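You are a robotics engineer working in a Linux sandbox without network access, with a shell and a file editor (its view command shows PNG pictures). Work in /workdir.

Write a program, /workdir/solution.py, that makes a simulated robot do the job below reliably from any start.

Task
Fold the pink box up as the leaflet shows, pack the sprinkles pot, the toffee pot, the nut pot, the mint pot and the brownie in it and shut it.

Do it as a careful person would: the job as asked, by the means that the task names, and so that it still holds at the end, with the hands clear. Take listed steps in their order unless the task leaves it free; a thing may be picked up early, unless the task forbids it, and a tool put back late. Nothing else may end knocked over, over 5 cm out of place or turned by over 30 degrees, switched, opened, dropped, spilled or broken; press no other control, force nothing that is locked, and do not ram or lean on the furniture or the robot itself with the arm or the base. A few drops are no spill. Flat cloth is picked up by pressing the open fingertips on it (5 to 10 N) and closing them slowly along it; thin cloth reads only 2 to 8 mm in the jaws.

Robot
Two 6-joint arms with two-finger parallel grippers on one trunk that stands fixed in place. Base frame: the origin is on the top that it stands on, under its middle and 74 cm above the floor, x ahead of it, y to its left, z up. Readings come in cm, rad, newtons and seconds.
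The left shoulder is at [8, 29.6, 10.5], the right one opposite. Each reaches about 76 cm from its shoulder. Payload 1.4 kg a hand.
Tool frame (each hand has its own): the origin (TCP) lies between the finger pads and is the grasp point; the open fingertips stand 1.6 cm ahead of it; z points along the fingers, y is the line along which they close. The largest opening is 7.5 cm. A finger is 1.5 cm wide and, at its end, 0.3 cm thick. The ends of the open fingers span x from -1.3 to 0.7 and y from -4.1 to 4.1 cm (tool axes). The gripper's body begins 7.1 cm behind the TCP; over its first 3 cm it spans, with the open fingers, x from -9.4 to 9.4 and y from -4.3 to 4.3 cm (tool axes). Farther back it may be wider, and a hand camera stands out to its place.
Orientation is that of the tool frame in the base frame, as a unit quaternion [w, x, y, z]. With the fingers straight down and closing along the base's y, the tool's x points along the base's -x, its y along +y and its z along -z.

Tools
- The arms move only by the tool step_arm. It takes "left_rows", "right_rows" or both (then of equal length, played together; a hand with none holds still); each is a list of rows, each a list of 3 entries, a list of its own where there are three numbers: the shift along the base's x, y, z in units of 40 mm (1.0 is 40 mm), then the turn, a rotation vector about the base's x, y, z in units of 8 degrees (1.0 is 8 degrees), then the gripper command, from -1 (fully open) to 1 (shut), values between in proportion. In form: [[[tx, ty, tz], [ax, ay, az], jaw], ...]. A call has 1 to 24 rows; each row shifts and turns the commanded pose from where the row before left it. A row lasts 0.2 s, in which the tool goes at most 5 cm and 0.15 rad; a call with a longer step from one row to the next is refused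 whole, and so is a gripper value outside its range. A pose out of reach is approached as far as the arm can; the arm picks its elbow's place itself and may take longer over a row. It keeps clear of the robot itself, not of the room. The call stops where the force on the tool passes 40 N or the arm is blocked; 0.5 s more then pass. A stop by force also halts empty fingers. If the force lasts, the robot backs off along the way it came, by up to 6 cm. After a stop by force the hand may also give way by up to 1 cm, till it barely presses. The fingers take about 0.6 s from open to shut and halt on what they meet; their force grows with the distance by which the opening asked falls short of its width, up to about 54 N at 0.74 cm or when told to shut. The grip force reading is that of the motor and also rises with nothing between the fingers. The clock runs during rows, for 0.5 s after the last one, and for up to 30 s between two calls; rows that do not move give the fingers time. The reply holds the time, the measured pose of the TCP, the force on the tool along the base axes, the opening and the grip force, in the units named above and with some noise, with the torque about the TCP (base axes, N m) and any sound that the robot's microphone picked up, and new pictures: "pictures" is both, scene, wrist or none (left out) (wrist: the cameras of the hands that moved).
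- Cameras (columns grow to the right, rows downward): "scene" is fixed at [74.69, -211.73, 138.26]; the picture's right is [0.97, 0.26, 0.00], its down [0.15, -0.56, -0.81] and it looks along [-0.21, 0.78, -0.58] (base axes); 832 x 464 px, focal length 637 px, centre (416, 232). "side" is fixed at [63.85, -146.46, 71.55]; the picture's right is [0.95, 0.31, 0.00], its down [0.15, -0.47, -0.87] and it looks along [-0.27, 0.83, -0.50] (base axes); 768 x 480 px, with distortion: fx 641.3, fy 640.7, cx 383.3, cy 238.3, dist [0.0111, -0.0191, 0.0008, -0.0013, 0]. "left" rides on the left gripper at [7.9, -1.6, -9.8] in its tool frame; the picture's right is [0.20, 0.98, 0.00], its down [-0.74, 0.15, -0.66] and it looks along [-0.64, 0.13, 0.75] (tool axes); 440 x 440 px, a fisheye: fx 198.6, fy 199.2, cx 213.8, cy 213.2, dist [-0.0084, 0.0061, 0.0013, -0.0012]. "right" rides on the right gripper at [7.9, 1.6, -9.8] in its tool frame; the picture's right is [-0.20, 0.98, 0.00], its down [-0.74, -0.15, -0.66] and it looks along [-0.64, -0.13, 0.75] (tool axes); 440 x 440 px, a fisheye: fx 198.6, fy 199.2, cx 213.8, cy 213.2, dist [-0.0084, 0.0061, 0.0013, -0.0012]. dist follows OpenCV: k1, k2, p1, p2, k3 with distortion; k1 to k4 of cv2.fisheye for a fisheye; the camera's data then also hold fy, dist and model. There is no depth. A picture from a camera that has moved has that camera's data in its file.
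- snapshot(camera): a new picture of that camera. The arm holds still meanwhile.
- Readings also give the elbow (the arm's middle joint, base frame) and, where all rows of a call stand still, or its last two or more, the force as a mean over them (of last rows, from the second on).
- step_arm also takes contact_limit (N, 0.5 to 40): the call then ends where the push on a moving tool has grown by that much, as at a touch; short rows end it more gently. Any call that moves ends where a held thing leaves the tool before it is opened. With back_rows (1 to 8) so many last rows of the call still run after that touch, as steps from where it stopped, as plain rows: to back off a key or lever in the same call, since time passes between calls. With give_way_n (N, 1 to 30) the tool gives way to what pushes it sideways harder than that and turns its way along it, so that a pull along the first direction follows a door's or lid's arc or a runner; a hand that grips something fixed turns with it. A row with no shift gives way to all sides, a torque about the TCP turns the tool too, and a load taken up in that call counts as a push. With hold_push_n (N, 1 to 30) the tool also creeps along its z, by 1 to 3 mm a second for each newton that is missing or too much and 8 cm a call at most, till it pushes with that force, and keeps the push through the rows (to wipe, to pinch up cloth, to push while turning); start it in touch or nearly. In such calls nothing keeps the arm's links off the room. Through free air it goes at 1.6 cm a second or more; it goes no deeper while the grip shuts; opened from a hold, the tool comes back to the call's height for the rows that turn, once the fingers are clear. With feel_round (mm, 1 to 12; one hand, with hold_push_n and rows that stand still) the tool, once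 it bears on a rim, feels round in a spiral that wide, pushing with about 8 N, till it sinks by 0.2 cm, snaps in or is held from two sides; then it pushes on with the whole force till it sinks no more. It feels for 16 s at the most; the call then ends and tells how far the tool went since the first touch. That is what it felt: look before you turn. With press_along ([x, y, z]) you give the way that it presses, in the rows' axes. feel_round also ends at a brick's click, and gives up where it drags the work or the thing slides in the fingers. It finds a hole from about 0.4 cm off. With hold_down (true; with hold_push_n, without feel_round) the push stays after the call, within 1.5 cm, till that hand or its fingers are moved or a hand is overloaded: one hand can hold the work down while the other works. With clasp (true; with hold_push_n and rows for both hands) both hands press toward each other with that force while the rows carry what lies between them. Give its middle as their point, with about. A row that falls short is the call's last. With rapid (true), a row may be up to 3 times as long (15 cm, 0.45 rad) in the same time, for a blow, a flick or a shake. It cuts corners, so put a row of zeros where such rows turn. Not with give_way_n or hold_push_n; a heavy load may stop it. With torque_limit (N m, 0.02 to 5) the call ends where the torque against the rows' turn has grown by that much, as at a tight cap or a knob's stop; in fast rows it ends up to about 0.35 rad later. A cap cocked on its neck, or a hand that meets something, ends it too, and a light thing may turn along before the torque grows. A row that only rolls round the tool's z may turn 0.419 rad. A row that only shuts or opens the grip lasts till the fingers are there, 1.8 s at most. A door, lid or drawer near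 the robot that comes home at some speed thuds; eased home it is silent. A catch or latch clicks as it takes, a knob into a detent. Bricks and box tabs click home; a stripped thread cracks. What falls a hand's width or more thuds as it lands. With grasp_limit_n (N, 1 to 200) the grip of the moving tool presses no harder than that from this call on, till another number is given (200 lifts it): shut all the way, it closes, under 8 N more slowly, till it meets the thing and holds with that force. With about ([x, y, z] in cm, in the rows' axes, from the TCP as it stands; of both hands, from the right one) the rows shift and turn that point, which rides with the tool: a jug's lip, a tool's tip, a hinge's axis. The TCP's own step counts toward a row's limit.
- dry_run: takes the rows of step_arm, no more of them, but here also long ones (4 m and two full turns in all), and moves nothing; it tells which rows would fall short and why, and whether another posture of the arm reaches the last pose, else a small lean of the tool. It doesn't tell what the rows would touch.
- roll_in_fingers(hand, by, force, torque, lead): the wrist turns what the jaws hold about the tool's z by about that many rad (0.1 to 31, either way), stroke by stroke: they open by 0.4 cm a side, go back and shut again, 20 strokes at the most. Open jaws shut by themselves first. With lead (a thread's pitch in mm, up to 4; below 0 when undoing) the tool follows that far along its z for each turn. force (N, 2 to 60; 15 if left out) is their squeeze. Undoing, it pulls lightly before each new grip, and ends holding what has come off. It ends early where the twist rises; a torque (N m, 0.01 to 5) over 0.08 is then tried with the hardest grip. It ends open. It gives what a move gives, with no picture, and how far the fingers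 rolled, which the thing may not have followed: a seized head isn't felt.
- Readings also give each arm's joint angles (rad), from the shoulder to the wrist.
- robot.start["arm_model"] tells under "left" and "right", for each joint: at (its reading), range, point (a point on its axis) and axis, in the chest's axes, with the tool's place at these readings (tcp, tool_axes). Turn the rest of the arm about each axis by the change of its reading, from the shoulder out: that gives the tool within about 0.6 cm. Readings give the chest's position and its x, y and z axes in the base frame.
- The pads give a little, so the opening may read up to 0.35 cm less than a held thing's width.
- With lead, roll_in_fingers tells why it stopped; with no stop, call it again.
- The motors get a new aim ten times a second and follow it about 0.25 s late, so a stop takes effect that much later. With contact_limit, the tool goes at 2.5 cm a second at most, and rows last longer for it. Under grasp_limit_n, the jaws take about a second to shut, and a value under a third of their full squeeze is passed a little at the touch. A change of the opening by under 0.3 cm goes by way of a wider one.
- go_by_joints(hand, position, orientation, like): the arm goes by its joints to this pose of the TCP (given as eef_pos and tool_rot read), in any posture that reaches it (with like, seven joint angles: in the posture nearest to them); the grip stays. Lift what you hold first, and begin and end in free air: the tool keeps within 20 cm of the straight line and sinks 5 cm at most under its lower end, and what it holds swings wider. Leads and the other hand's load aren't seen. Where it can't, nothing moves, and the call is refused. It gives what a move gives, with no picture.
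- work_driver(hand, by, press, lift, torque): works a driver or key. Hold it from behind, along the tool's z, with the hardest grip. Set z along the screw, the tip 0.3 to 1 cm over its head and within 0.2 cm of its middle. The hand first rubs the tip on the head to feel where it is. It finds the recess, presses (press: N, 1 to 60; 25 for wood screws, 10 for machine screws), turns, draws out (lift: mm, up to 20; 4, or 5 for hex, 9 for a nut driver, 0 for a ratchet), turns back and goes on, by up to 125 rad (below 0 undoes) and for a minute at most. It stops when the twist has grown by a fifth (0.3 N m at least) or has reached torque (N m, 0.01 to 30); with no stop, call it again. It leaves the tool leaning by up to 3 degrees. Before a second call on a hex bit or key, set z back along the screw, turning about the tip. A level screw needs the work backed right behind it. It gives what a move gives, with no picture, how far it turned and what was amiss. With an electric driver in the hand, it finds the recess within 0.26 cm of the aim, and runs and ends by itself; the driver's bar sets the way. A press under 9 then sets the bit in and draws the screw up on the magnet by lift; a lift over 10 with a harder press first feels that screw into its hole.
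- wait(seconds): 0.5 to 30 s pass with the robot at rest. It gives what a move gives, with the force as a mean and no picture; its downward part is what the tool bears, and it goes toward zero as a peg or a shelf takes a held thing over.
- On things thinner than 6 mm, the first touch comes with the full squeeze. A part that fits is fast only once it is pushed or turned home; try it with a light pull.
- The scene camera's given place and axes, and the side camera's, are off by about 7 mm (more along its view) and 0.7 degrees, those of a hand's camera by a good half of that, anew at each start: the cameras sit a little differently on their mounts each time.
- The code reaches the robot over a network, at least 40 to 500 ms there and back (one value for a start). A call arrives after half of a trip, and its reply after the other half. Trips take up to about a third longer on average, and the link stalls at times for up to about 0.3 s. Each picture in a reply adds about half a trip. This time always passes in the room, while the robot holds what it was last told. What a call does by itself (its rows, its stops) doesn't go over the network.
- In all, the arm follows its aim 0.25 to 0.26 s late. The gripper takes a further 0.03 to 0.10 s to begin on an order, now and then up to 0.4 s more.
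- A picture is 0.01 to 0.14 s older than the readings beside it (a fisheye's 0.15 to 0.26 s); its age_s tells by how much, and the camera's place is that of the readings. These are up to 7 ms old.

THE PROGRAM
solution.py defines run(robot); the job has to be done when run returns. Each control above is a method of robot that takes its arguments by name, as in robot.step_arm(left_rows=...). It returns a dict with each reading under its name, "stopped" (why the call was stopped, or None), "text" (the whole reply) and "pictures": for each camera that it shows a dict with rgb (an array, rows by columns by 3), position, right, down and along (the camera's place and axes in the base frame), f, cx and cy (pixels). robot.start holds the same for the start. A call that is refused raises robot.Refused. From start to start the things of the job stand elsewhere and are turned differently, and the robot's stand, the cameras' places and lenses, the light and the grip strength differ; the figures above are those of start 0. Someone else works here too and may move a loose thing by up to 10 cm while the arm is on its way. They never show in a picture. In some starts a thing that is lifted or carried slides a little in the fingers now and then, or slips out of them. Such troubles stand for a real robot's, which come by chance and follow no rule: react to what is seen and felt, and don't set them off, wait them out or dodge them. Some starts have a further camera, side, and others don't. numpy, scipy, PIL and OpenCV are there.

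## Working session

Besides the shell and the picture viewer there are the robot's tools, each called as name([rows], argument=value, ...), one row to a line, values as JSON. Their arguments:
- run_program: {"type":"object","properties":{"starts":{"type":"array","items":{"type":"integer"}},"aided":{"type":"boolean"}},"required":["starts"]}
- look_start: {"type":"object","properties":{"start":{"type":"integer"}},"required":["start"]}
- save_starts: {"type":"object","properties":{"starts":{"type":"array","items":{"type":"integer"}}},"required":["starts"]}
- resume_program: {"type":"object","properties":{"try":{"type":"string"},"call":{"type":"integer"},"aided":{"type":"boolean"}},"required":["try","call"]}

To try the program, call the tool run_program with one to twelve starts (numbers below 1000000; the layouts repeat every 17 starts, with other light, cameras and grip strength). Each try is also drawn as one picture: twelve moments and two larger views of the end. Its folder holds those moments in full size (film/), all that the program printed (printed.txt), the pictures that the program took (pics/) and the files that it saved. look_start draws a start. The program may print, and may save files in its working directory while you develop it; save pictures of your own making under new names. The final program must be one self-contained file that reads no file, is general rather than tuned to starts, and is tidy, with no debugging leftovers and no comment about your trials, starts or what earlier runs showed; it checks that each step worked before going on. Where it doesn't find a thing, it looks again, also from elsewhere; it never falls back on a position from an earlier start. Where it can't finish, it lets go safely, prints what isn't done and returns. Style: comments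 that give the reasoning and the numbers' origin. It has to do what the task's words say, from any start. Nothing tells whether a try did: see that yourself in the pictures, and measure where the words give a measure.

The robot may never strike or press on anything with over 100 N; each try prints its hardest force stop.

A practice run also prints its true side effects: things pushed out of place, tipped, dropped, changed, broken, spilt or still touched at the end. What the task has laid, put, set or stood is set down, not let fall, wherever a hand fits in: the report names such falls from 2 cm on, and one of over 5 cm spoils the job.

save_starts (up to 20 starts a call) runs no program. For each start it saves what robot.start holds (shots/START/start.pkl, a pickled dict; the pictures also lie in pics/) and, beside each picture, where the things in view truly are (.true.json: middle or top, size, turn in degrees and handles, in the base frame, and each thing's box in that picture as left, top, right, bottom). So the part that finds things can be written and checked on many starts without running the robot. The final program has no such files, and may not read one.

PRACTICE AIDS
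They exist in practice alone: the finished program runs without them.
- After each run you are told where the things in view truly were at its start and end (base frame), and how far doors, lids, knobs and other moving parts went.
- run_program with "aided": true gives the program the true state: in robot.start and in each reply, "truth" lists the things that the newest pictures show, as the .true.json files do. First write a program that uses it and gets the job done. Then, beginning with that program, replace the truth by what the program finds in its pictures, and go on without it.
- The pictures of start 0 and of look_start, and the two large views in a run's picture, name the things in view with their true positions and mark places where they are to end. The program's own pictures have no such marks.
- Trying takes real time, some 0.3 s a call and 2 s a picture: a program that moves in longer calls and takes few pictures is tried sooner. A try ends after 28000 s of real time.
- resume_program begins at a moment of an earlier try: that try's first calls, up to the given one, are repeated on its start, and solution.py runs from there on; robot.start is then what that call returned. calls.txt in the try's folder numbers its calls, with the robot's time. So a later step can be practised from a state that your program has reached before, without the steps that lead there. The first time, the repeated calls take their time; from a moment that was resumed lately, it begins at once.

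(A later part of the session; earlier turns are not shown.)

run_program(starts=[86,101,104,106,94,96], aided=true)

```text
start 86: the program ran to its end; ended at 1266 s after 629 calls; force stops 0; side effects: nut pot was dropped, not set down; nut pot was let fall 5 cm into its place; picture: runs/081_start86/film.png
truly, at the start (base frame, cm): pink box middle [24.5, 22.6, 0.2], turned -148.0 degrees; sprinkles pot middle [1.1, 51.3, 1.4], turned 20.0 degrees; pink box inside top [24.6, 22.4, 0.3], turned -148.0 degrees; toffee pot middle [0.9, -12.4, 1.4], turned 49.0 degrees; nut pot middle [29.2, 53.5, 1.4], turned 78.0 degrees; mint pot middle [12.3, 58.5, 1.4], turned -160.0 degrees; brownie middle [9.2, 69.4, 1.2], turned 0.0 degrees; pink box left side middle [34.0, 28.4, 0.2], turned to 0.0 degrees (shut 90.0, open 0.0); pink box left back ear middle [40.2, 18.5, 0.2], turned to 0.0 degrees (shut 90.0, open 0.0); pink box left front ear middle [27.9, 38.4, 0.2], turned to -0.0 degrees (shut 90.0, open 0.0); pink box back wall middle [30.7, 12.6, 0.2], turned to -0.0 degrees (shut 90.0, open 0.0); pink box front wall middle [18.3, 32.5, 0.2], turned to -0.0 degrees (shut 90.0, open 0.0); pink box left lid wing middle [45.4, 8.1, 0.2], turned to 0.0 degrees (shut 90.0, open 0.0); pink box lid flap middle [42.2, -6.1, 0.2], turned to 0.0 degrees (shut 90.0, open 0.0); pink box wall top middle [16.8, 35.0, 0.2], turned to -0.0 degrees (shut 90.0, open 0.0); pink box inner wall middle [15.3, 37.4, 0.2], turned to -0.0 degrees (shut 90.0, open 0.0)
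truly, at the end (base frame, cm): pink box middle [24.5, 22.6, 0.2], turned -148.0 degrees; sprinkles pot middle [27.6, 67.2, 1.4], turned 39.0 degrees; pink box inside top [24.6, 22.4, 0.3], turned -148.0 degrees; toffee pot middle [1.0, -11.8, 1.4], turned 49.0 degrees; nut pot middle [-11.2, 67.3, 1.4], turned -40.0 degrees; mint pot middle [-1.6, 61.3, 1.4], turned -143.0 degrees; brownie middle [3.3, 68.4, 1.2], turned 4.0 degrees; pink box right back ear middle [21.1, 6.7, 0.2], turned to 0.0 degrees (shut 90.0, open 0.0); pink box right lid wing middle [28.0, -2.6, 0.2], turned to 0.0 degrees (shut 90.0, open 0.0); pink box right side middle [14.9, 16.7, 0.2], turned to -0.0 degrees (shut 90.0, open 0.0); pink box back wall middle [30.7, 12.6, 0.2], turned to -0.0 degrees (shut 90.0, open 0.0); pink box lid middle [36.5, 3.0, 0.2], turned to 0.0 degrees (shut 90.0, open 0.0); black shaft seal middle [-16.0, -6.0, 0.7], turned 92.0 degrees; pink box right front ear middle [8.8, 26.7, 0.2], turned to -0.0 degrees (shut 90.0, open 0.0); pink box lid flap middle [42.2, -6.1, 0.2], turned to 0.0 degrees (shut 90.0, open 0.0); pink box left back ear middle [40.2, 18.5, 0.2], turned to 0.0 degrees (shut 90.0, open 0.0)
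truly, parts that move: pink box left side turns from 90 (shut) to 0 (open) degrees: 0 at the start, 0 to 0 on the way, 0 at the end; pink box left back ear turns from 90 (shut) to 0 (open) degrees: 0 at the start, 0 to 0 on the way, 0 at the end; pink box left front ear turns from 90 (shut) to 0 (open) degrees: -0 at the start, -0 to -0 on the way, -0 at the end; pink box back wall turns from 90 (shut) to 0 (open) degrees: -0 at the start, -0 to -0 on the way, -0 at the end; pink box front wall turns from 90 (shut) to 0 (open) degrees: -0 at the start, -0 to -0 on the way, -0 at the end; pink box left lid wing turns from 90 (shut) to 0 (open) degrees: 0 at the start, 0 to 0 on the way, 0 at the end; pink box lid flap turns from 90 (shut) to 0 (open) degrees: 0 at the start, 0 to 0 on the way, 0 at the end; pink box wall top turns from 90 (shut) to 0 (open) degrees: -0 at the start, -0 to -0 on the way, -0 at the end
Giving up, since the things cannot be set aside. Not done: making room for the box, folding the side walls, folding the ears in, rolling the front wall over, folding the back wall, the flap and the wings, packing the pots and the brownie, shutting the lid.

start 101: the program ran to its end; ended at 1367 s after 691 calls; force stops 0; side effects: none; picture: runs/081_start101/film.png
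truly, at the start (base frame, cm): pink box middle [26.8, -27.5, 0.2], turned 53.0 degrees; sprinkles pot middle [41.5, -20.9, 1.6], turned -27.0 degrees; pink box inside top [26.7, -27.4, 0.3], turned 53.0 degrees; toffee pot middle [33.0, -11.2, 1.4], turned 139.0 degrees; nut pot middle [58.0, -31.1, 1.4], turned 42.0 degrees; mint pot middle [49.5, -51.3, 1.4], turned -127.0 degrees; brownie middle [55.1, -38.4, 1.2], turned 124.0 degrees; black shaft seal middle [28.3, 15.6, 0.7], turned -43.0 degrees; pink box left front ear middle [29.4, -43.5, 0.2], turned to 0.0 degrees (shut 90.0, open 0.0); pink box left side middle [20.0, -36.5, 0.2], turned to -0.0 degrees (shut 90.0, open 0.0); pink box left back ear middle [10.7, -29.4, 0.2], turned to 0.0 degrees (shut 90.0, open 0.0); pink box front wall middle [36.1, -34.6, 0.2], turned to 0.0 degrees (shut 90.0, open 0.0); pink box wall top middle [38.4, -36.4, 0.2], turned to 0.0 degrees (shut 90.0, open 0.0); pink box inner wall middle [40.7, -38.1, 0.2], turned to 0.0 degrees (shut 90.0, open 0.0); box leaflet middle [46.8, -2.1, 13.3], turned -48.0 degrees; pink box back wall middle [17.5, -20.4, 0.2], turned to -0.0 degrees (shut 90.0, open 0.0)
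truly, at the end (base frame, cm): pink box middle [34.0, -37.4, 0.2], turned 32.0 degrees; sprinkles pot middle [35.6, -31.6, 1.7], turned -25.0 degrees; pink box inside top [34.0, -37.3, 0.3], turned 32.0 degrees; toffee pot middle [28.5, -36.1, 1.7], turned -14.0 degrees; nut pot middle [39.5, -38.4, 1.7], turned 67.0 degrees; mint pot middle [32.7, -42.1, 1.7], turned -146.0 degrees; brownie middle [34.4, -36.6, 1.5], turned -12.0 degrees; pink box lid middle [33.7, -36.8, 4.9], turned to 94.5 degrees (shut 90.0, open 0.0); pink box wall top middle [38.8, -44.9, 5.3], turned to 79.6 degrees (shut 90.0, open 0.0); pink box right lid wing middle [40.5, -32.8, 2.9], turned to 97.0 degrees (shut 90.0, open 0.0); pink box left lid wing middle [27.0, -41.4, 2.9], turned to 94.6 degrees (shut 90.0, open 0.0); pink box inner wall middle [38.6, -44.6, 2.9], turned to 99.5 degrees (shut 90.0, open 0.0); pink box lid flap middle [38.3, -44.2, 2.5], turned to 85.3 degrees (shut 90.0, open 0.0); pink box right side middle [41.4, -32.8, 2.7], turned to 89.6 degrees (shut 90.0, open 0.0); pink box left side middle [26.7, -42.1, 2.7], turned to 90.0 degrees (shut 90.0, open 0.0); pink box back wall middle [29.1, -29.6, 2.7], turned to 87.7 degrees (shut 90.0, open 0.0)
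truly, parts that move: pink box left front ear turns from 90 (shut) to 0 (open) degrees: 0 at the start, -7 to 172 on the way, 89.6 at the end; pink box left side turns from 90 (shut) to 0 (open) degrees: -0 at the start, -0.1 to 137.8 on the way, 90 at the end; pink box left back ear turns from 90 (shut) to 0 (open) degrees: 0 at the start, -6.4 to 172 on the way, 89.5 at the end; pink box front wall turns from 90 (shut) to 0 (open) degrees: 0 at the start, 0 to 90.7 on the way, 89.5 at the end; pink box wall top turns from 90 (shut) to 0 (open) degrees: 0 at the start, 0 to 96.6 on the way, 79.6 at the end; pink box inner wall turns from 90 (shut) to 0 (open) degrees: 0 at the start, 0 to 108 on the way, 99.5 at the end; pink box back wall turns from 90 (shut) to 0 (open) degrees: -0 at the start, -2.1 to 90.5 on the way, 87.7 at the end; pink box right side turns from 90 (shut) to 0 (open) degrees: -0 at the start, -0.2 to 138.5 on the way, 89.6 at the end
Done: the box is folded, packed and shut.

start 104: the program ran to its end; ended at 1385 s after 744 calls; force stops 0; side effects: toffee pot was dropped, not set down; toffee pot was let fall 6 cm into its place; picture: runs/081_start104/film.png
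truly, at the start (base frame, cm): pink box middle [30.5, -24.3, 0.2], turned 56.0 degrees; sprinkles pot middle [34.8, -53.0, 1.4], turned -60.0 degrees; pink box inside top [30.4, -24.2, 0.3], turned 56.0 degrees; toffee pot middle [22.9, 6.5, 1.4], turned 92.0 degrees; nut pot middle [63.5, -57.9, 1.4], turned -28.0 degrees; mint pot middle [49.3, -52.5, 1.4], turned 53.0 degrees; brownie middle [54.3, -47.4, 1.2], turned 122.0 degrees; black shaft seal middle [28.3, 15.6, 0.7], turned -43.0 degrees; pink box left side middle [24.2, -33.5, 0.2], turned to 0.0 degrees (shut 90.0, open 0.0); pink box left front ear middle [33.9, -40.2, 0.2], turned to -0.0 degrees (shut 90.0, open 0.0); pink box left back ear middle [14.6, -26.9, 0.2], turned to 0.0 degrees (shut 90.0, open 0.0); pink box right lid wing middle [17.1, -2.7, 0.2], turned to 0.0 degrees (shut 90.0, open 0.0); pink box front wall middle [40.2, -30.9, 0.2], turned to -0.0 degrees (shut 90.0, open 0.0); pink box wall top middle [42.6, -32.6, 0.2], turned to -0.0 degrees (shut 90.0, open 0.0); pink box inner wall middle [44.9, -34.2, 0.2], turned to 0.0 degrees (shut 90.0, open 0.0); pink box left lid wing middle [5.6, -19.5, 0.2], turned to 0.0 degrees (shut 90.0, open 0.0)
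truly, at the end (base frame, cm): pink box middle [32.9, -36.7, 0.2], turned 33.0 degrees; sprinkles pot middle [61.6, -44.1, 1.4], turned -15.0 degrees; pink box inside top [32.8, -36.6, 0.3], turned 33.0 degrees; toffee pot middle [23.8, 7.7, 1.4], turned 94.0 degrees; nut pot middle [68.2, -41.4, 1.4], turned 8.0 degrees; mint pot middle [61.9, -50.3, 1.4], turned 44.0 degrees; brownie middle [32.5, -36.5, 1.5], turned 78.0 degrees; pink box lid flap middle [15.9, -10.9, 7.2], turned to 79.0 degrees (shut 90.0, open 0.0); pink box right lid wing middle [27.2, -13.6, 5.3], turned to 96.2 degrees (shut 90.0, open 0.0); pink box lid middle [20.5, -17.9, 3.3], turned to -1.8 degrees (shut 90.0, open 0.0); pink box left lid wing middle [13.9, -22.4, 5.3], turned to 97.0 degrees (shut 90.0, open 0.0); black shaft seal middle [28.3, 15.6, 0.7], turned -43.0 degrees; pink box back wall middle [26.5, -27.0, 0.8], turned to 14.2 degrees (shut 90.0, open 0.0); pink box right back ear middle [32.9, -26.0, 2.8], turned to 87.9 degrees (shut 90.0, open 0.0); pink box left back ear middle [23.3, -32.6, 2.7], turned to 91.7 degrees (shut 90.0, open 0.0); box leaflet middle [50.5, -11.7, 13.3], turned -34.0 degrees
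truly, parts that move: pink box left side turns from 90 (shut) to 0 (open) degrees: 0 at the start, -0.2 to 138.4 on the way, 90.3 at the end; pink box left front ear turns from 90 (shut) to 0 (open) degrees: -0 at the start, -9.9 to 172 on the way, 89.6 at the end; pink box left back ear turns from 90 (shut) to 0 (open) degrees: 0 at the start, -8.8 to 172 on the way, 91.7 at the end; pink box right lid wing turns from 90 (shut) to 0 (open) degrees: 0 at the start, 0 to 169.8 on the way, 96.2 at the end; pink box front wall turns from 90 (shut) to 0 (open) degrees: -0 at the start, -0 to 90.7 on the way, 89.5 at the end; pink box wall top turns from 90 (shut) to 0 (open) degrees: -0 at the start, -0 to 96.3 on the way, 80.1 at the end; pink box inner wall turns from 90 (shut) to 0 (open) degrees: 0 at the start, 0 to 107.9 on the way, 99 at the end; pink box left lid wing turns from 90 (shut) to 0 (open) degrees: 0 at the start, 0 to 168.1 on the way, 97 at the end
Giving up, since the things cannot all be packed. Not done: packing the pots and the brownie, shutting the lid.

start 106: the program ran to its end; ended at 1384 s after 727 calls; force stops 0; side effects: none; picture: runs/081_start106/film.png
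truly, at the start (base frame, cm): pink box middle [21.2, -21.1, 0.2], turned 47.0 degrees; sprinkles pot middle [50.4, -45.2, 1.4], turned 98.0 degrees; pink box inside top [21.1, -21.0, 0.3], turned 47.0 degrees; toffee pot middle [18.2, 1.6, 1.4], turned 178.0 degrees; nut pot middle [37.9, -56.3, 1.4], turned -170.0 degrees; mint pot middle [43.0, -49.7, 1.4], turned -138.0 degrees; brownie middle [51.9, -26.7, 1.2], turned 58.0 degrees; pink box left front ear middle [22.2, -37.3, 0.2], turned to -0.0 degrees (shut 90.0, open 0.0); pink box left side middle [13.6, -29.4, 0.2], turned to 0.0 degrees (shut 90.0, open 0.0); pink box inner wall middle [34.0, -33.0, 0.2], turned to 0.0 degrees (shut 90.0, open 0.0); pink box wall top middle [31.9, -31.0, 0.2], turned to -0.0 degrees (shut 90.0, open 0.0); pink box front wall middle [29.8, -29.1, 0.2], turned to -0.0 degrees (shut 90.0, open 0.0); black shaft seal middle [21.2, 22.6, 0.7], turned -43.0 degrees; box leaflet middle [39.5, 4.2, 13.3], turned -37.0 degrees; pink box left back ear middle [5.0, -21.5, 0.2], turned to 0.0 degrees (shut 90.0, open 0.0); pink box right front ear middle [37.4, -20.9, 0.2], turned to -0.0 degrees (shut 90.0, open 0.0)
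truly, at the end (base frame, cm): pink box middle [32.5, -36.5, 0.2], turned 33.0 degrees; sprinkles pot middle [31.8, -41.9, 1.7], turned -9.0 degrees; pink box inside top [32.4, -36.4, 0.3], turned 33.0 degrees; toffee pot middle [26.6, -34.9, 1.7], turned 161.0 degrees; nut pot middle [34.1, -30.8, 1.7], turned -62.0 degrees; mint pot middle [38.2, -37.5, 1.7], turned -95.0 degrees; brownie middle [32.2, -36.2, 1.5], turned 77.0 degrees; pink box lid middle [32.1, -35.9, 5.2], turned to 92.4 degrees (shut 90.0, open 0.0); pink box wall top middle [37.3, -43.9, 5.3], turned to 78.5 degrees (shut 90.0, open 0.0); pink box right lid wing middle [38.9, -31.9, 3.3], turned to 100.0 degrees (shut 90.0, open 0.0); pink box left lid wing middle [25.6, -40.6, 3.3], turned to 96.7 degrees (shut 90.0, open 0.0); pink box lid flap middle [36.9, -43.2, 3.1], turned to 87.4 degrees (shut 90.0, open 0.0); pink box inner wall middle [37.1, -43.6, 2.9], turned to 100.5 degrees (shut 90.0, open 0.0); pink box right side middle [39.7, -31.8, 2.7], turned to 89.5 degrees (shut 90.0, open 0.0); pink box left side middle [25.2, -41.3, 2.7], turned to 89.9 degrees (shut 90.0, open 0.0); pink box back wall middle [27.4, -28.8, 2.7], turned to 87.7 degrees (shut 90.0, open 0.0)
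truly, parts that move: pink box left front ear turns from 90 (shut) to 0 (open) degrees: -0 at the start, -8 to 172 on the way, 89.6 at the end; pink box left side turns from 90 (shut) to 0 (open) degrees: 0 at the start, 0 to 138.4 on the way, 89.9 at the end; pink box inner wall turns from 90 (shut) to 0 (open) degrees: 0 at the start, 0 to 109.1 on the way, 100.5 at the end; pink box wall top turns from 90 (shut) to 0 (open) degrees: -0 at the start, -0 to 89.8 on the way, 78.5 at the end; pink box front wall turns from 90 (shut) to 0 (open) degrees: -0 at the start, -0 to 90.7 on the way, 89.6 at the end; pink box left back ear turns from 90 (shut) to 0 (open) degrees: 0 at the start, -7.2 to 172 on the way, 90.9 at the end; pink box right front ear turns from 90 (shut) to 0 (open) degrees: -0 at the start, -9 to 172 on the way, 89.6 at the end; pink box right side turns from 90 (shut) to 0 (open) degrees: 0 at the start, -0.1 to 139.1 on the way, 89.5 at the end
Done: the box is folded, packed and shut.

start 94: the program ran to its end; ended at 1919 s after 963 calls; force stops 1, the hardest at 40 N; side effects: none; picture: runs/081_start94/film.png
truly, at the start (base frame, cm): pink box middle [27.6, -28.6, 0.2], turned 55.0 degrees; sprinkles pot middle [55.1, -45.6, 1.4], turned -38.0 degrees; pink box inside top [27.5, -28.5, 0.3], turned 55.0 degrees; toffee pot middle [20.1, 0.4, 1.4], turned -152.0 degrees; nut pot middle [35.6, -57.5, 1.4], turned 55.0 degrees; mint pot middle [42.3, -67.2, 1.4], turned -33.0 degrees; brownie middle [63.3, -55.0, 1.2], turned 154.0 degrees; black shaft seal middle [28.3, 15.6, 0.7], turned -43.0 degrees; pink box left side middle [21.1, -37.8, 0.2], turned to 0.0 degrees (shut 90.0, open 0.0); pink box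 left front ear middle [30.8, -44.5, 0.2], turned to -0.0 degrees (shut 90.0, open 0.0); pink box left back ear middle [11.6, -31.0, 0.2], turned to 0.0 degrees (shut 90.0, open 0.0); pink box front wall middle [37.2, -35.3, 0.2], turned to -0.0 degrees (shut 90.0, open 0.0); pink box wall top middle [39.6, -37.0, 0.2], turned to -0.0 degrees (shut 90.0, open 0.0); pink box inner wall middle [41.9, -38.6, 0.2], turned to 0.0 degrees (shut 90.0, open 0.0); pink box back wall middle [18.0, -21.8, 0.2], turned to -0.0 degrees (shut 90.0, open 0.0); pink box left lid wing middle [2.7, -23.6, 0.2], turned to 0.0 degrees (shut 90.0, open 0.0)
truly, at the end (base frame, cm): pink box middle [28.2, -40.0, 0.2], turned -14.0 degrees; sprinkles pot middle [23.5, -43.1, 1.7], turned 173.0 degrees; pink box inside top [28.3, -39.9, 0.3], turned -14.0 degrees; toffee pot middle [24.6, -32.7, 1.7], turned 26.0 degrees; nut pot middle [33.9, -35.9, 2.4], turned 68.0 degrees; mint pot middle [32.0, -45.4, 1.7], turned -45.0 degrees; brownie middle [28.4, -41.6, 1.5], turned 125.0 degrees; pink box wall top middle [26.1, -48.6, 5.3], turned to 77.0 degrees (shut 90.0, open 0.0); pink box front wall middle [26.0, -48.9, 2.7], turned to 89.6 degrees (shut 90.0, open 0.0); pink box inner wall middle [26.2, -48.2, 2.9], turned to 102.0 degrees (shut 90.0, open 0.0); pink box left front ear middle [20.6, -47.3, 2.6], turned to 89.6 degrees (shut 90.0, open 0.0); pink box left side middle [19.9, -38.0, 2.7], turned to 91.4 degrees (shut 90.0, open 0.0); pink box right side middle [36.6, -42.1, 2.7], turned to 91.3 degrees (shut 90.0, open 0.0); pink box left back ear middle [24.8, -29.3, 2.6], turned to 74.3 degrees (shut 90.0, open 0.0); pink box right back ear middle [35.9, -32.9, 2.6],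 turned to 92.1 degrees (shut 90.0, open 0.0); black shaft seal middle [28.3, 15.6, 0.7], turned -43.0 degrees
truly, parts that move: pink box left side turns from 90 (shut) to 0 (open) degrees: 0 at the start, -0.1 to 136.8 on the way, 91.4 at the end; pink box left front ear turns from 90 (shut) to 0 (open) degrees: -0 at the start, -5.2 to 172 on the way, 89.6 at the end; pink box left back ear turns from 90 (shut) to 0 (open) degrees: 0 at the start, -5 to 172 on the way, 74.3 at the end; pink box front wall turns from 90 (shut) to 0 (open) degrees: -0 at the start, -0 to 90.7 on the way, 89.6 at the end; pink box wall top turns from 90 (shut) to 0 (open) degrees: -0 at the start, -0 to 88.3 on the way, 77 at the end; pink box inner wall turns from 90 (shut) to 0 (open) degrees: 0 at the start, 0 to 108.4 on the way, 102 at the end; pink box back wall turns from 90 (shut) to 0 (open) degrees: -0 at the start, -49.3 to 58.2 on the way, 2.1 at the end; pink box left lid wing turns from 90 (shut) to 0 (open) degrees: 0 at the start, 0 to 170.7 on the way, 100 at the end
Giving up, since the lid does not stay shut. Not done: shutting the lid.

start 96: the program ran to its end; ended at 1470 s after 730 calls; force stops 1, the hardest at 44 N; side effects: none; picture: runs/081_start96/film.png
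truly, at the start (base frame, cm): pink box middle [25.6, -36.6, 0.2], turned 42.0 degrees; sprinkles pot middle [46.2, -58.3, 1.4], turned -21.0 degrees; pink box inside top [25.5, -36.4, 0.3], turned 42.0 degrees; toffee pot middle [23.2, -4.7, 1.4], turned -68.0 degrees; nut pot middle [49.8, -38.4, 1.4], turned -44.0 degrees; mint pot middle [58.8, -67.3, 1.4], turned 92.0 degrees; brownie middle [62.3, -38.6, 1.2], turned 147.0 degrees; pink box left front ear middle [25.1, -52.8, 0.2], turned to -0.0 degrees (shut 90.0, open 0.0); pink box left side middle [17.2, -44.1, 0.2], turned to 0.0 degrees (shut 90.0, open 0.0); black shaft seal middle [28.3, 15.6, 0.7], turned -43.0 degrees; pink box left back ear middle [9.5, -35.4, 0.2], turned to 0.0 degrees (shut 90.0, open 0.0); pink box front wall middle [33.4, -45.3, 0.2], turned to -0.0 degrees (shut 90.0, open 0.0); pink box wall top middle [35.4, -47.5, 0.2], turned to -0.0 degrees (shut 90.0, open 0.0); pink box inner wall middle [37.3, -49.6, 0.2], turned to 0.0 degrees (shut 90.0, open 0.0); pink box back wall middle [17.8, -27.8, 0.2], turned to -0.0 degrees (shut 90.0, open 0.0); pink box left lid wing middle [2.5, -26.1, 0.2], turned to 0.0 degrees (shut 90.0, open 0.0)
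truly, at the end (base frame, cm): pink box middle [29.8, -37.1, 0.2], turned 30.0 degrees; sprinkles pot middle [35.1, -38.3, 1.7], turned 18.0 degrees; pink box inside top [29.7, -37.0, 0.3], turned 30.0 degrees; toffee pot middle [24.0, -35.4, 1.7], turned -38.0 degrees; nut pot middle [31.8, -31.1, 1.7], turned 133.0 degrees; mint pot middle [28.5, -42.2, 1.7], turned 3.0 degrees; brownie middle [30.4, -36.4, 1.5], turned 75.0 degrees; pink box lid middle [29.5, -36.5, 5.3], turned to 91.9 degrees (shut 90.0, open 0.0); pink box wall top middle [34.2, -44.8, 5.3], turned to 77.4 degrees (shut 90.0, open 0.0); pink box right lid wing middle [36.6, -32.8, 3.3], turned to 96.2 degrees (shut 90.0, open 0.0); pink box left lid wing middle [22.7, -40.8, 3.3], turned to 97.2 degrees (shut 90.0, open 0.0); pink box lid flap middle [33.8, -44.1, 3.2], turned to 87.9 degrees (shut 90.0, open 0.0); pink box right side middle [37.3, -32.8, 2.7], turned to 89.5 degrees (shut 90.0, open 0.0); pink box inner wall middle [34.0, -44.5, 2.9], turned to 101.6 degrees (shut 90.0, open 0.0); pink box back wall middle [25.2, -29.1, 2.7], turned to 87.8 degrees (shut 90.0, open 0.0); pink box left side middle [22.3, -41.4, 2.7], turned to 89.8 degrees (shut 90.0, open 0.0)
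truly, parts that move: pink box left front ear turns from 90 (shut) to 0 (open) degrees: -0 at the start, -7.3 to 172 on the way, 89.6 at the end; pink box left side turns from 90 (shut) to 0 (open) degrees: 0 at the start, -0.1 to 138.1 on the way, 89.8 at the end; pink box left back ear turns from 90 (shut) to 0 (open) degrees: 0 at the start, -6.7 to 172 on the way, 92.8 at the end; pink box front wall turns from 90 (shut) to 0 (open) degrees: -0 at the start, -2.1 to 90.7 on the way, 89.6 at the end; pink box wall top turns from 90 (shut) to 0 (open) degrees: -0 at the start, -0 to 91.4 on the way, 77.4 at the end; pink box inner wall turns from 90 (shut) to 0 (open) degrees: 0 at the start, 0 to 111.3 on the way, 101.6 at the end; pink box back wall turns from 90 (shut) to 0 (open) degrees: -0 at the start, -20.3 to 90.1 on the way, 87.8 at the end; pink box left lid wing turns from 90 (shut) to 0 (open) degrees: 0 at the start, 0 to 169.7 on the way, 97.2 at the end
Done: the box is folded, packed and shut.
```

```bash
cd /workdir; grep -E "FAILED|stopped|SEARCHED|saved|stock|refind|survey|room|lies|lay|turn |footing|spots|!!" runs/081_start86/log.txt | cut -c1-230 | head -90
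```

```text
   footing 0.5705490366507315 1.7728108227336226
   survey [pot(50.6,-32.0,-12|0.98), brownie(56.5,-42.1,0|0.98), pot(58.7,-16.3,-12|0.98), pot(37.5,-35.1,-12|0.96), pot(-9.4,10.1,-12|0.91)]
   spots 152
   room [15.    1.    0.99  0.  ]
   refind pot(37.5,-35.1,-12|0.96) [pot(37.6,-35.2,-12|0.96), pot(50.7,-32.1,-12|0.96)]
   room [15.    1.    0.99  0.  ]
   refind pot(36.0,-42.3,-23|0.96) [pot(35.9,-42.2,-12|0.96), pot(32.1,-53.5,-12|0.72)]
   room [15.    1.    0.99  0.  ]
   refind pot(50.7,-32.1,-12|0.98) [pot(50.6,-32.0,-12|0.96), brownie(56.8,-42.1,7|0.92)]
   room [15.    1.    0.99  0.  ]
   refind pot(42.8,-44.0,-29|0.98) [pot(35.9,-42.1,-12|0.96), pot(42.9,-44.2,-12|0.96), brownie(56.7,-42.0,2|0.95)]
   room [15.    1.    0.98  0.  ]
   refind pot(58.7,-16.3,-12|0.98) [pot(58.7,-16.3,-12|0.96)]
   room [15.    1.    0.98  0.  ]
move_thing was stopped: the jaws have missed a pot
FAILED Stopped('the jaws have missed a pot') ['move_thing:1651']
   !! other arm -3.4 row 0 of 10 right get_clear:1890 [ 39.85 -29.68  16.49] [0.   0.33 1.26 1.42 1.56 0.01]
   !! leaflet -5.3 1 [0.   4.05 1.7 ] 47 10 18 of 10 right get_clear:1890
   survey [brownie(56.4,-42.1,1|0.98), pot(42.7,-44.0,-12|0.97), pot(35.8,-42.3,-12|0.97), pot(68.0,-16.8,-12|0.96), pot(-9.4,10.1,-12|0.91)]
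   lies pot(42.7,-44.3,0|4.72)
   lies pot(35.8,-42.6,0|1.79)
   lies pot(68.1,-16.7,0|1.37)
   lies pot(-9.4,10.1,0|2.45)
   room [15.  1.  1.  0.]
   refind brownie(56.4,-42.1,1|0.98) [brownie(56.3,-41.9,1|0.96), pot(42.6,-44.0,-12|0.95)]
   room [15.  1.  1.  0.]
   refind brownie(51.3,-45.7,-3|0.98) [brownie(51.4,-45.7,-2|0.96), pot(42.5,-44.1,-12|0.96)]
   room [10.    0.98  0.94  0.  ]
   refind pot(68.0,-16.8,-12|0.96) [pot(67.9,-16.7,-12|0.95)]
   room [10.    0.98  0.94  0.  ]
   refind pot(45.3,-50.0,-111|0.96) [brownie(51.2,-45.6,-3|0.96), pot(42.4,-44.0,-12|0.96), pot(45.2,-50.3,-12|0.96), pot(35.3,-41.9,-12|0.96)]
   room [15.    0.96  1.    0.  ]
   !! mast [26. 25. 23. 22. 21. 20. 19. 18. 17. 15. 14. 12. 10.  9.  7.  7.  7.  6.  7.  7.  6.  5.  4.  5.  6.  7.  8.  8.] [-9.4 -4.3 -7.1] [ 0.64 -4.29 20.67] right move_thing:1642
   refind pot(10.1,-9.4,12|0.00) [pot(8.4,-8.3,-12|0.96)]
   room [35.    0.92  0.93  0.  ]
   !! mast [8. 8. 6. 5. 4. 3. 2. 2. 3. 5. 7. 8. 8. 8.] [-9.4 -4.3 -7.1] [-1.47 -1.79 19.38] right move_thing:1642
   !! mast [5.] [-9.4 -4.3 -7.1] [-3.58 -3.93 18.7 ] right move_thing:1642
   !! mast [5. 4. 3. 3. 2. 3. 4. 5. 7. 8. 8. 8.] [-9.4 -4.3 -7.1] [-1.23 -1.92 19.48] right move_thing:1642
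   !! mast [5.] [-9.4 -4.3 -7.1] [-3.49 -3.85 18.62] right move_thing:1642
   !! mast [5. 4. 3. 3. 2. 3. 4. 5. 7. 8. 8. 8.] [-9.4 -4.3 -7.1] [-1.17 -1.93 19.45] right move_thing:1642
hand_over was stopped: out of reach
FAILED Stopped('out of reach') ['hand_over:1716', 'move_thing:1642', 'travel:697', 'travel:697', 'travel:698']
   !! mast [5.] [-9.4 -4.3 -7.1] [-3.49 -3.81 18.54] right get_clear:1887
   !! mast [5. 5. 5. 5. 5. 5.] [-9.4 -4.3 -7.1] [-3.26 -4.11 20.01] right get_clear:1889
   survey [brownie(51.5,-45.7,-4|0.98), pot(42.6,-44.1,-12|0.97), pot(35.7,-42.4,-12|0.96), pot(45.6,-50.4,-12|0.96), pot(-9.3,10.1,-12|0.90)]
   lies pot(42.6,-44.4,0|4.95)
   lies pot(35.7,-42.6,0|1.75)
   lies pot(45.6,-51.4,0|3.89)[0.65 0.72 0.22]
   lay pot(45.6,-51.4,0|3.05)[0.65 0.72 0.22]
   lay pot(45.6,-51.4,0|2.70)[0.65 0.72 0.22]
   turn 47.07046802639488 44 0.75 0.75 [ 0.05 -0.01  1.  ]
#171l turn_pot:1694   t=320 box[ -1.55 -55.1    7.74] err[0. 0. 0.] r[0. 0. 0.] F[ 1. -3.  1.] o=4.41/0.00 g=11.5 stopped in row 20 (left hand): the arm was blocked (hand on something outside); the commanded pose is now the  ['the
turn_pot was stopped: stopped in row 20 (left hand): the arm was blocked (hand on something outside); the commanded pose is now the measured one
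FAILED Stopped('stopped in row 20 (left hand): the arm was blocked (hand on something outside); the commanded pose is now the measured one') ['turn_pot:1694', 'travel:698']
   survey [brownie(51.6,-45.7,-3|0.97), pot(42.6,-44.1,-12|0.97), pot(35.7,-42.4,-12|0.96), pot(40.1,-56.0,-12|0.95), pot(-9.3,10.1,-12|0.91)]
   lies pot(42.6,-44.4,0|4.58)
   lies pot(35.9,-42.6,0|3.46)[0.3  0.93 0.22]
   lay pot(35.8,-42.5,0|3.29)[0.83 0.52 0.22]
   lay pot(35.8,-42.5,0|3.05)[0.83 0.52 0.22]
   turn 47.07046802639487 44 0.75 0.75 [0.05 0.03 1.  ]
   survey [brownie(51.4,-45.8,-3|0.98), pot(42.5,-44.2,-12|0.97), pot(40.0,-56.0,-12|0.95), pot(-9.3,10.1,-12|0.90)]
   survey [brownie(51.4,-45.8,-3|0.99), pot(42.7,-44.1,-12|0.98), pot(-9.0,10.0,-12|0.94), pot(40.1,-55.7,-12|0.91), pot(67.8,-28.4,-12|0.80)]
   lies pot(42.7,-44.4,0|4.63)
   lies pot(-9.2,10.2,0|3.19)
   lies pot(40.1,-56.1,0|2.00)
   lies pot(68.0,-28.2,0|3.24)[-0.92 -0.33  0.22]
   lay pot(68.0,-28.2,0|2.78)[-0.86 -0.46  0.22]
   lay pot(68.0,-28.2,0|2.55)[-0.86 -0.46  0.22]
   turn 48.88700611066211 44 0.75 0.75 [0.07 0.04 1.  ]
   survey [brownie(51.4,-45.8,-2|0.97), pot(42.5,-44.2,-12|0.97), pot(67.6,-28.4,-12|0.97), pot(40.0,-56.0,-12|0.95), pot(-9.3,10.1,-12|0.91)]
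   lies pot(42.7,-44.3,0|4.75)
   lies pot(67.9,-28.4,0|2.44)
   lies pot(40.1,-56.5,0|2.04)
   lies pot(-9.3,10.1,0|2.44)
   room [20.    0.98  0.97  0.  ]
   refind pot(67.6,-28.4,-12|0.97) [pot(67.5,-28.1,-12|0.96)]
   room [20.    0.98  0.97  0.  ]
   refind pot(36.0,-42.3,255|0.97) [pot(36.1,-42.6,-12|0.96), pot(42.6,-44.1,-12|0.94), pot(40.7,-56.5,-12|0.87)]
   !! mast [5.] [-9.4 -4.3 -7.1] [-3.02 -4.25 28.64] right call_helper:1355
   !! mast [5. 4. 3. 2. 3. 1. 1.] [-9.4 -4.3 -7.1] [-0.33 -0.4  29.45] right call_helper:1355
   !! mast [ 1.  3.  3.  3.  5.  7.  7. 10. 12. 14. 16. 18. 20. 22. 22.] [-9.4 -4.3 -7.1] [-0.34 -0.68 29.28] right call_helper:1355
   room [15.  1.  1.  0.]
   refind pot(10.1,-9.3,12|0.00) [pot(8.4,-8.5,-12|0.96)]
   room [45.    0.85  0.9   0.  ]
   refind pot(8.4,-8.5,-12|0.00) [pot(8.7,-8.4,-12|0.92)]
   room [45.    0.88  0.9   0.  ]
hand_over was stopped: a pot has not got to its place
FAILED Stopped('a pot has not got to its place') ['hand_over:1716', 'move_thing:1662']
   survey [brownie(51.6,-45.7,-3|0.98), pot(42.6,-44.1,-12|0.97), pot(35.9,-42.6,-12|0.96), pot(40.1,-55.9,-12|0.95), pot(-8.8,9.9,-12|0.91)]
   lies pot(42.6,-44.4,0|4.62)
```

```bash
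cd /workdir && grep -n -A14 "45.    0.88" runs/081_start86/log.txt | head -18 | cut -c1-200; echo; sed -n '/saved there/,$p' runs/081_start104/log.txt | grep -E "FAILED|SEARCHED|saved|stock|refind|survey|room|lies|lay|turn |!!" | cut -c1-210 | head -50
```

```text
299:   room [45.    0.88  0.9   0.  ]
300-#298r move_thing:1648 t=582 box[38.59 17.69  5.51] err[ 0.19  0.52 -0.08] r[ 1.3 -0.7 -0.4] F[ 1. -0.  1.] o=6.81/6.80 g=0.0  
301-#299r move_thing:1649 t=583 box[38.45 17.41  5.17] err[ 0.06  0.24 -0.02] r[ 0.6 -0.2 -0.2] F[-0.  0.  1.] o=6.81/6.80 g=0.2  
302-#300r move_thing:1649 t=584 box[38.41 17.29  4.21] err[ 0.08  0.36 -0.  ] r[ 1.2 -0.3 -0.3] F[0. 0. 1.] o=6.81/6.80 g=0.0  
303-#301r move_thing:1649 t=585 box[38.35 17.23  3.23] err[ 0.04  0.41 -0.07] r[ 1.2 -0.3 -0.6] F[-1. -1.  0.] o=6.81/6.80 g=0.0  
304-#302r move_thing:1649 t=586 box[38.29 17.04  2.41] err[-0.06  0.28 -0.05] r[ 0.7 -0.1 -0.5] F[2. 0. 0.] o=6.81/6.80 g=0.0  
305-#303r grip:634        t=589 box[38.25 16.94  2.43] err[-0.11  0.16 -0.02] r[ 0.4  0.  -0.2] F[1. 1. 0.] o=4.45/0.00 g=10.7  
306-#305r move_thing:1656 t=598 box[22.04 28.02  6.61] err[ 0.22 -0.13 -0.08] r[ 0.5 -0.7  0.7] F[1. 0. 2.] o=4.45/0.00 g=11.1  
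307-#306r move_thing:1658 t=599 box[22.21 28.16  5.47] err[ 0.39  0.01 -0.15] r[ 0.8 -1.   0.4] F[-0. -0.  2.] o=4.45/0.00 g=11.1  
308-#307r move_thing:1658 t=601 box[22.19 27.7   4.44] err[ 0.75 -0.45 -0.02] r[ 0.1 -2.5  3. ] F[-0.  3. 32.] o=4.45/0.00 g=10.7  
309-#309r move_thing:1656 t=611 box[38.09 17.22  6.62] err[-0.3   0.05 -0.07] r[ 0.3  0.6 -0.4] F[-0.  1.  1.] o=4.45/0.00 g=10.5  
310-#310r move_thing:1658 t=612 box[38.38 17.54  5.62] err[-0.01  0.37  0.  ] r[ 0.9 -0.1 -0.4] F[-0.  0.  1.] o=4.45/0.00 g=10.3  
311-#311r move_thing:1658 t=613 box[38.4  17.35  4.28] err[ 0.    0.55 -0.04] r[ 1.5 -0.3 -0.7] F[-1. -0.  0.] o=4.45/0.00 g=11.3  
312-#312r move_thing:1658 t=614 box[38.44 17.03  3.36] err[ 0.05  0.41 -0.01] r[ 1.  -0.  -0.2] F[0. 0. 1.] o=4.45/0.00 g=11.0  
313-#313r move_thing:1658 t=615 box[38.34 17.09  2.46] err[0.   0.32 0.03] r[ 0.9 -0.4 -0.1] F[0. 0. 1.] o=4.45/0.00 g=10.4  

=== saved there at call 548
   room [30.    0.31  0.73  0.  ]
   refind brownie(69.1,17.6,93|0.98) [brownie(69.0,17.7,92|0.96), pot(73.6,11.8,-12|0.96), pot(77.9,7.7,-12|0.95), pot(76.0,18.0,-12|0.95)]
   room [30.    0.56  0.73  0.  ]
   refind brownie(48.2,-3.0,438|0.98) [brownie(48.3,-3.0,78|0.96)]
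   room [5.   0.73 0.71 0.  ]
   refind pot(10.8,20.8,-12|0.96) [pot(10.6,20.4,-12|0.96)]
   room [0.   0.71 0.76 0.  ]
   !! leaflet 0.2 1 [10. -1. -9.] 20 23 13 of 2 right move_thing:1649
   !! leaflet -0.1 0 [10. -1. -9.] 20 23 12 of 1 right move_thing:1649
   !! leaflet -0.6 0 [10. -1. -9.] 20 23 11 of 1 right move_thing:1649
   !! leaflet -0.5 0 [10. -1. -9.] 20 23 11 of 1 right grip:634
   !! leaflet 0.6 0 [10. -1. -9.] 20 22 13 of 4 right move_thing:1656
FAILED Stopped('out of reach') ['put_in:1809', 'move_thing:1656', 'travel:697', 'travel:697', 'travel:698']
#591r take_stock:1799 t=1110 box[14.95 41.41 20.36] err[ 0.15 -0.02  0.3 ] r[ 0.2 -0.4 -0.3] F[-3. -3. -2.] o=5.76/5.76 g=0.0  
#593r take_stock:1799 t=1115 box[-0.2  -0.02 11.94] err[-0.18 -0.04 -0.05] r[ 0.   0.7 -0.3] F[ 3. -1.  0.] o=7.46/7.50 g=0.1  
#596r take_stock:1799 t=1124 box[-0.11  0.1  11.95] err[-0.11  0.1  -0.04] r[0.  0.4 0.6] F[ 0.  1. -2.] o=7.46/7.50 g=0.0  
   stock [('brownie', array([-0.09,  0.43]), np.float32(0.98))]
   survey [brownie(48.2,-3.1,79|0.99), pot(10.4,22.1,-12|0.96), pot(77.9,7.3,-12|0.94), pot(73.4,11.5,-12|0.93), pot(75.9,17.9,-12|0.91)]
   lies pot(10.4,22.1,0|2.89)
   lies pot(78.3,7.5,0|4.63)
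   lies pot(73.9,11.7,0|3.23)
   lies pot(76.1,18.1,0|2.38)
   room [10.    0.66  0.5   0.  ]
FAILED Stopped('out of reach') ['put_in:1809', 'move_thing:1642', 'travel:697', 'travel:697', 'travel:698']
#618r take_stock:1799 t=1156 box[16.37 42.21 11.38] err[0.01 0.01 0.  ] r[ 0. -0. -0.] F[-1.  0.  0.] o=7.46/7.50 g=0.1  
   !! leaflet 0.9 1 [-9.4 -4.3 -7.1] 19 26 20 of 21 right take_stock:1799
#620r take_stock:1799 t=1162 box[-0.04 -0.26 11.93] err[-0.04 -0.26 -0.07] r[-0.4  0.4  0.6] F[ 1. -2.  0.] o=7.46/7.50 g=0.1  
#623r take_stock:1799 t=1171 box[-0.03 -0.09 11.96] err[-0.01 -0.1  -0.03] r[-0.3  0.2 -0.4] F[ 1. -2. -0.] o=7.46/7.50 g=0.1  
   stock [('brownie', array([-0.11,  0.42]), np.float32(0.98))]
   survey [brownie(48.1,-3.1,77|0.99), pot(10.5,22.1,-12|0.96), pot(77.9,7.4,-12|0.94), pot(73.4,11.6,-12|0.94), pot(75.9,17.9,-12|0.91)]
   lies pot(10.5,22.1,0|2.86)
   lies pot(78.2,7.4,0|4.53)
   lies pot(73.6,11.8,0|3.22)
   lies pot(76.1,18.2,0|2.47)
   room [10.    0.58  0.5   0.  ]
FAILED Stopped('out of reach') ['put_in:1809', 'move_thing:1642', 'travel:697', 'travel:697', 'travel:698']
#645r take_stock:1799 t=1205 box[16.25 41.81 11.73] err[ 0.01 -0.02 -0.02] r[-0.   0.1 -0.1] F[2. 2. 2.] o=7.46/7.50 g=0.0  
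#647r take_stock:1799 t=1210 box[ 0.13  0.08 11.81] err[ 0.15  0.06 -0.18] r[ 0.2 -0.2 -0.3] F[ 2. -2.  1.] o=7.46/7.50 g=0.1  
#650r take_stock:1799 t=1219 box[ 0.07  0.07 11.93] err[ 0.08  0.07 -0.06] r[-0.1 -0.1  0.5] F[-1.  0. -1.] o=7.46/7.50 g=0.0  
   stock [('brownie', array([-0.09,  0.38]), np.float32(0.98))]
   survey [brownie(48.2,-3.1,79|0.99), pot(10.4,22.1,-12|0.96), pot(77.9,7.3,-12|0.94), pot(73.4,11.4,-12|0.94), pot(75.9,17.8,-12|0.91)]
   lies pot(10.4,22.1,0|2.89)
   lies pot(78.2,7.3,0|4.55)
   lies pot(73.6,11.6,0|3.24)
   lies pot(75.8,18.0,0|2.47)
   room [10.    0.62  0.5   0.  ]
FAILED Stopped('out of reach') ['put_in:1809', 'move_thing:1642', 'travel:697', 'travel:697', 'travel:698']
#672r take_stock:1799 t=1250 box[16.31 42.22 11.46] err[0.01 0.01 0.  ] r[ 0. -0. -0.] F[-0.  0. -1.] o=7.46/7.50 g=0.1  
   !! leaflet 0.8 1 [-9.4 -4.3 -7.1] 19 26 20 of 21 right take_stock:1799
```

```bash
cd /workdir && grep -n -A16 "room .0.   0.71" runs/081_start104/log.txt | cut -c1-420 | tail -8; grep -n -A4 "room .10.    0.66" runs/081_start104/log.txt | cut -c1-420; grep -B6 -m1 "hand_over was" runs/081_start86/log.txt | grep '^#' | cut -c1-420; grep -m2 -E "leaflet " runs/081_start104/log.txt; echo; sed -n '/saved there/,$p' runs/081_start94/log.txt | grep -E "FAILED|SEARCHED|saved|  stock|refind|survey|room|lies|lay|turn " | cut -c1-250 | head -50
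```

```text
615-   !! leaflet -0.5 0 [10. -1. -9.] 20 23 11 of 1 right grip:634
616-#580r grip:634        t=1099 box[15.4  41.76  2.28] err[-0.56 -0.28  0.05] r[ 0.   0.1 -0.4] F[-1.  0.  1.] o=4.67/0.00 g=0.0  
617-   !! leaflet 0.6 0 [10. -1. -9.] 20 22 13 of 4 right move_thing:1656
618-#582r move_thing:1656 t=1102 box[15.25 41.66  9.7 ] err[0. 0. 0.] r[0. 0. 0.] F[-0.  1. -1.] o=4.46/0.00 g=13.5  ['right hand out of reach, approached as far as the arm can: row 4 (row 4: the arm would meet the other arm; short by 1.3 cm and 0.0 rad)']
619-#583r move_thing:1656 t=1102 box[15.11 41.53  9.71] err[0. 0. 0.] r[0. 0. 0.] F[-1.  0. -2.] o=4.46/0.00 g=13.4  ['right hand out of reach, approached as far as the arm can: row 1 (row 1: the arm would meet the other arm; short by 1.5 cm and 0.017 rad)']
620-#584r move_thing:1656 t=1103 box[15.11 41.54  9.72] err[0. 0. 0.] r[0. 0. 0.] F[-0. -1. -2.] o=4.46/0.00 g=13.1  ['right hand out of reach, approached as far as the arm can: row 1 (row 1: the arm would meet the other arm; short by 1.5 cm and 0.0 rad)']
621-#585r move_thing:1656 t=1104 box[15.11 41.54  9.73] err[0. 0. 0.] r[0. 0. 0.] F[-1. -1. -2.] o=4.46/0.00 g=13.4  ['right hand out of reach, approached as far as the arm can: row 1 (row 1: the arm would meet the other arm; short by 1.5 cm and 0.0 rad)']
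622-#586r move_thing:1656 t=1105 box[15.12 41.54  9.73] err[0. 0. 0.] r[0. 0. 0.] F[-0.  0. -2.] o=4.46/0.00 g=13.0  ['right hand out of reach, approached as far as the arm can: row 1 (row 1: the arm would meet the other arm; short by 1.5 cm and 0.0 rad)']
646:   room [10.    0.66  0.5   0.  ]
647-#610r move_thing:1642 t=1150 box[16.59 42.32 11.39] err[0. 0. 0.] r[0. 0. 0.] F[-3. -2. -1.] o=7.46/7.50 g=0.0  ['right hand out of reach, approached as far as the arm can: row 8 (row 8: the arm would meet the other arm; short by 0.7 cm and 0.017 rad)']
648-#611r move_thing:1642 t=1151 box[16.25 42.17 11.38] err[-0.33 -0.14 -0.  ] r[-0.5  0.7 -0.3] F[-3. -2. -2.] o=7.46/7.50 g=0.0  
649-#612r anchor:586      t=1151 box[16.36 42.2  11.39] err[-0.22 -0.11  0.  ] r[-0.3  0.5 -0.2] F[-3. -2. -1.] o=7.46/7.50 g=0.0  
650-#613r move_thing:1642 t=1152 box[16.38 42.21 11.4 ] err[0. 0. 0.] r[0. 0. 0.] F[-3. -1. -2.] o=7.46/7.50 g=0.1  ['right hand out of reach, approached as far as the arm can: row 2 (row 2: the arm would meet the other arm; short by 0.3 cm and 0.035 rad)']
#140r move_thing:1642 t=260 box[37.99 16.9   8.73] err[0. 0. 0.] r[0. 0. 0.] F[ 0.  1. -0.] o=7.5/7.50 g=0.1  ["right hand out of reach, approached as far as the arm can: row 2 (row 2: the arm would meet the robot's body; short by 0.9 cm and 0.087 rad)"]
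#141r move_thing:1642 t=261 box[38.   16.9   8.74] err[ 0.01 -0.02  0.02] r[-0.  0. -0.] F[ 0.  2. -0.] o=7.5/7.50 g=0.0  
#142r anchor:586      t=262 box[38.   16.9   8.74] err[ 0.01 -0.02  0.02] r[-0.  0. -0.] F[-1.  1.  0.] o=7.5/7.50 g=0.0  
#143r move_thing:1642 t=263 box[37.99 16.92  8.69] err[0. 0. 0.] r[0. 0. 0.] F[ 1.  2. -1.] o=7.5/7.50 g=0.1  ["right hand out of reach, approached as far as the arm can: row 2 (row 2: the arm would meet the robot's body; short by 1.0 cm and 0.087 rad)"]
   leaflet 185 41.29999999999997 18.599999999999994 -39.0
   !! leaflet 0.0 5 [ 2.  -4.3 -7.1] 23 19 5 of 8 left stand:1456

=== saved there at call 585
   room [45.    0.73  0.89  0.85]
   refind brownie(79.7,6.8,10|0.89) [pot(73.3,11.3,-12|0.96), brownie(78.6,8.5,5|0.94), pot(70.2,16.5,-12|0.80)]
   room [40.   -0.83  0.2   0.  ]
   refind brownie(78.6,8.5,5|0.89) [pot(73.3,11.5,-12|0.96), pot(70.1,16.9,-12|0.95), pot(78.5,8.5,-12|0.93)]
   room [40.   -0.74  0.2   0.  ]
   refind brownie(48.4,-2.4,350|0.89) [brownie(49.3,-2.0,-10|0.94)]
   room [0.   0.85 0.76 0.  ]
   refind pot(14.5,19.0,-12|0.98) [pot(14.5,18.8,-12|0.96), pot(7.9,19.0,-12|0.94)]
   room [0.   0.87 0.76 0.  ]
   refind pot(43.7,-5.7,223|0.98) [brownie(51.3,-2.7,-11|0.96), pot(43.0,-6.2,-12|0.95)]
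   room [0.   0.88 0.7  0.  ]
   refind pot(7.9,19.0,-12|0.98) [pot(8.3,18.8,-12|0.96)]
   room [-5.    0.85  0.73  0.  ]
FAILED Stopped('out of reach') ['put_in:1809', 'move_thing:1648', 'go:630', 'move:627']
   stock [('brownie', array([ 0.56, -0.31]), np.float64(0.98)), ('pot', array([-4.67,  6.76]), np.float32(0.97))]
   survey [brownie(47.5,-1.6,166|0.98), pot(39.7,-5.2,-12|0.97), pot(8.0,19.2,-12|0.96), pot(72.7,12.1,-12|0.94), pot(69.7,17.4,-12|0.91)]
   lies pot(39.6,-5.3,0|1.78)
   lies pot(7.9,19.4,0|2.49)
   lies pot(72.9,12.3,0|2.23)
   lies pot(70.0,17.7,0|2.40)
   room [0.   0.89 0.71 0.  ]
   refind pot(39.7,-5.2,-12|0.97) [pot(39.8,-5.1,-12|0.95), brownie(47.2,-0.2,-9|0.94), pot(38.6,7.3,-12|0.87), pot(39.2,10.2,-12|0.77)]
   room [-5.    0.87  0.74  0.  ]
   refind pot(42.0,-5.2,304|0.97) [brownie(49.1,-8.1,118|0.92), pot(41.8,-5.6,-12|0.92), pot(48.6,4.2,-12|0.86)]
   room [30.    0.96  0.56  0.  ]
   refind pot(8.0,19.2,-12|0.96) [pot(8.2,19.2,-12|0.96)]
   room [30.    0.96  0.56  0.  ]
   refind pot(43.7,2.8,-0|0.96) [pot(41.4,-5.4,-12|0.96), pot(43.7,3.7,-12|0.79)]
   room [35.    0.68  0.56  0.  ]
   refind pot(72.7,12.1,-12|0.94) [pot(73.0,11.9,-12|0.96), pot(70.2,17.1,-12|0.95)]
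   room [35.    0.65  0.56  0.  ]
FAILED Stopped('a pot has not got to its place') ['put_in:1809', 'move_thing:1662']
   SEARCHED [np.float64(1.4055923030667465), np.float64(1.0502283105022832), 0]
   stock [('brownie', array([ 0.5 , -0.44]), np.float64(0.98)), ('pot', array([-4.76,  5.87]), np.float32(0.96))]
   survey [brownie(49.5,-8.2,119|0.99), pot(41.7,-5.4,-12|0.96), pot(72.6,11.4,-12|0.93), pot(69.6,17.2,-12|0.92), pot(44.8,2.2,-12|0.89)]
   lies pot(72.6,11.4,0|1.67)
   lies pot(69.8,17.3,0|1.91)
   room [0.   0.66 0.42 0.  ]
   refind pot(44.8,2.2,-12|0.89) [pot(41.6,-5.5,-12|0.96), pot(44.4,2.4,-12|0.95), brownie(49.3,-8.2,120|0.95)]
   room [0.   0.37 0.42 0.  ]
   refind pot(50.0,-2.3,253|0.89) [pot(50.0,-2.3,-12|0.96), brownie(49.5,-8.3,120|0.96), pot(41.7,-5.6,-12|0.95)]
   room [40.    0.9   0.88  0.85]
   refind pot(72.6,11.4,-12|0.93) [pot(72.9,11.3,-12|0.96), pot(70.2,17.1,-12|0.95)]
   room [40.    0.9   0.88  0.85]
FAILED Stopped('a pot has not got to its place') ['put_in:1809', 'move_thing:1662']
   stock [('pot', array([4.11, 4.39]), np.float32(0.98)), ('brownie', array([ 0.55, -0.48]), np.float64(0.98)), ('pot', array([-4.75,  5.84]), np.float64(0.97))]
   survey [pot(50.0,-2.3,-12|0.99), brownie(49.5,-8.2,120|0.99), pot(41.7,-5.6,-12|0.97), pot(69.7,17.2,-12|0.93), pot(73.0,11.4,-12|0.92)]
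   lies pot(69.8,17.4,0|1.97)
   lies pot(73.2,11.5,0|1.61)
```

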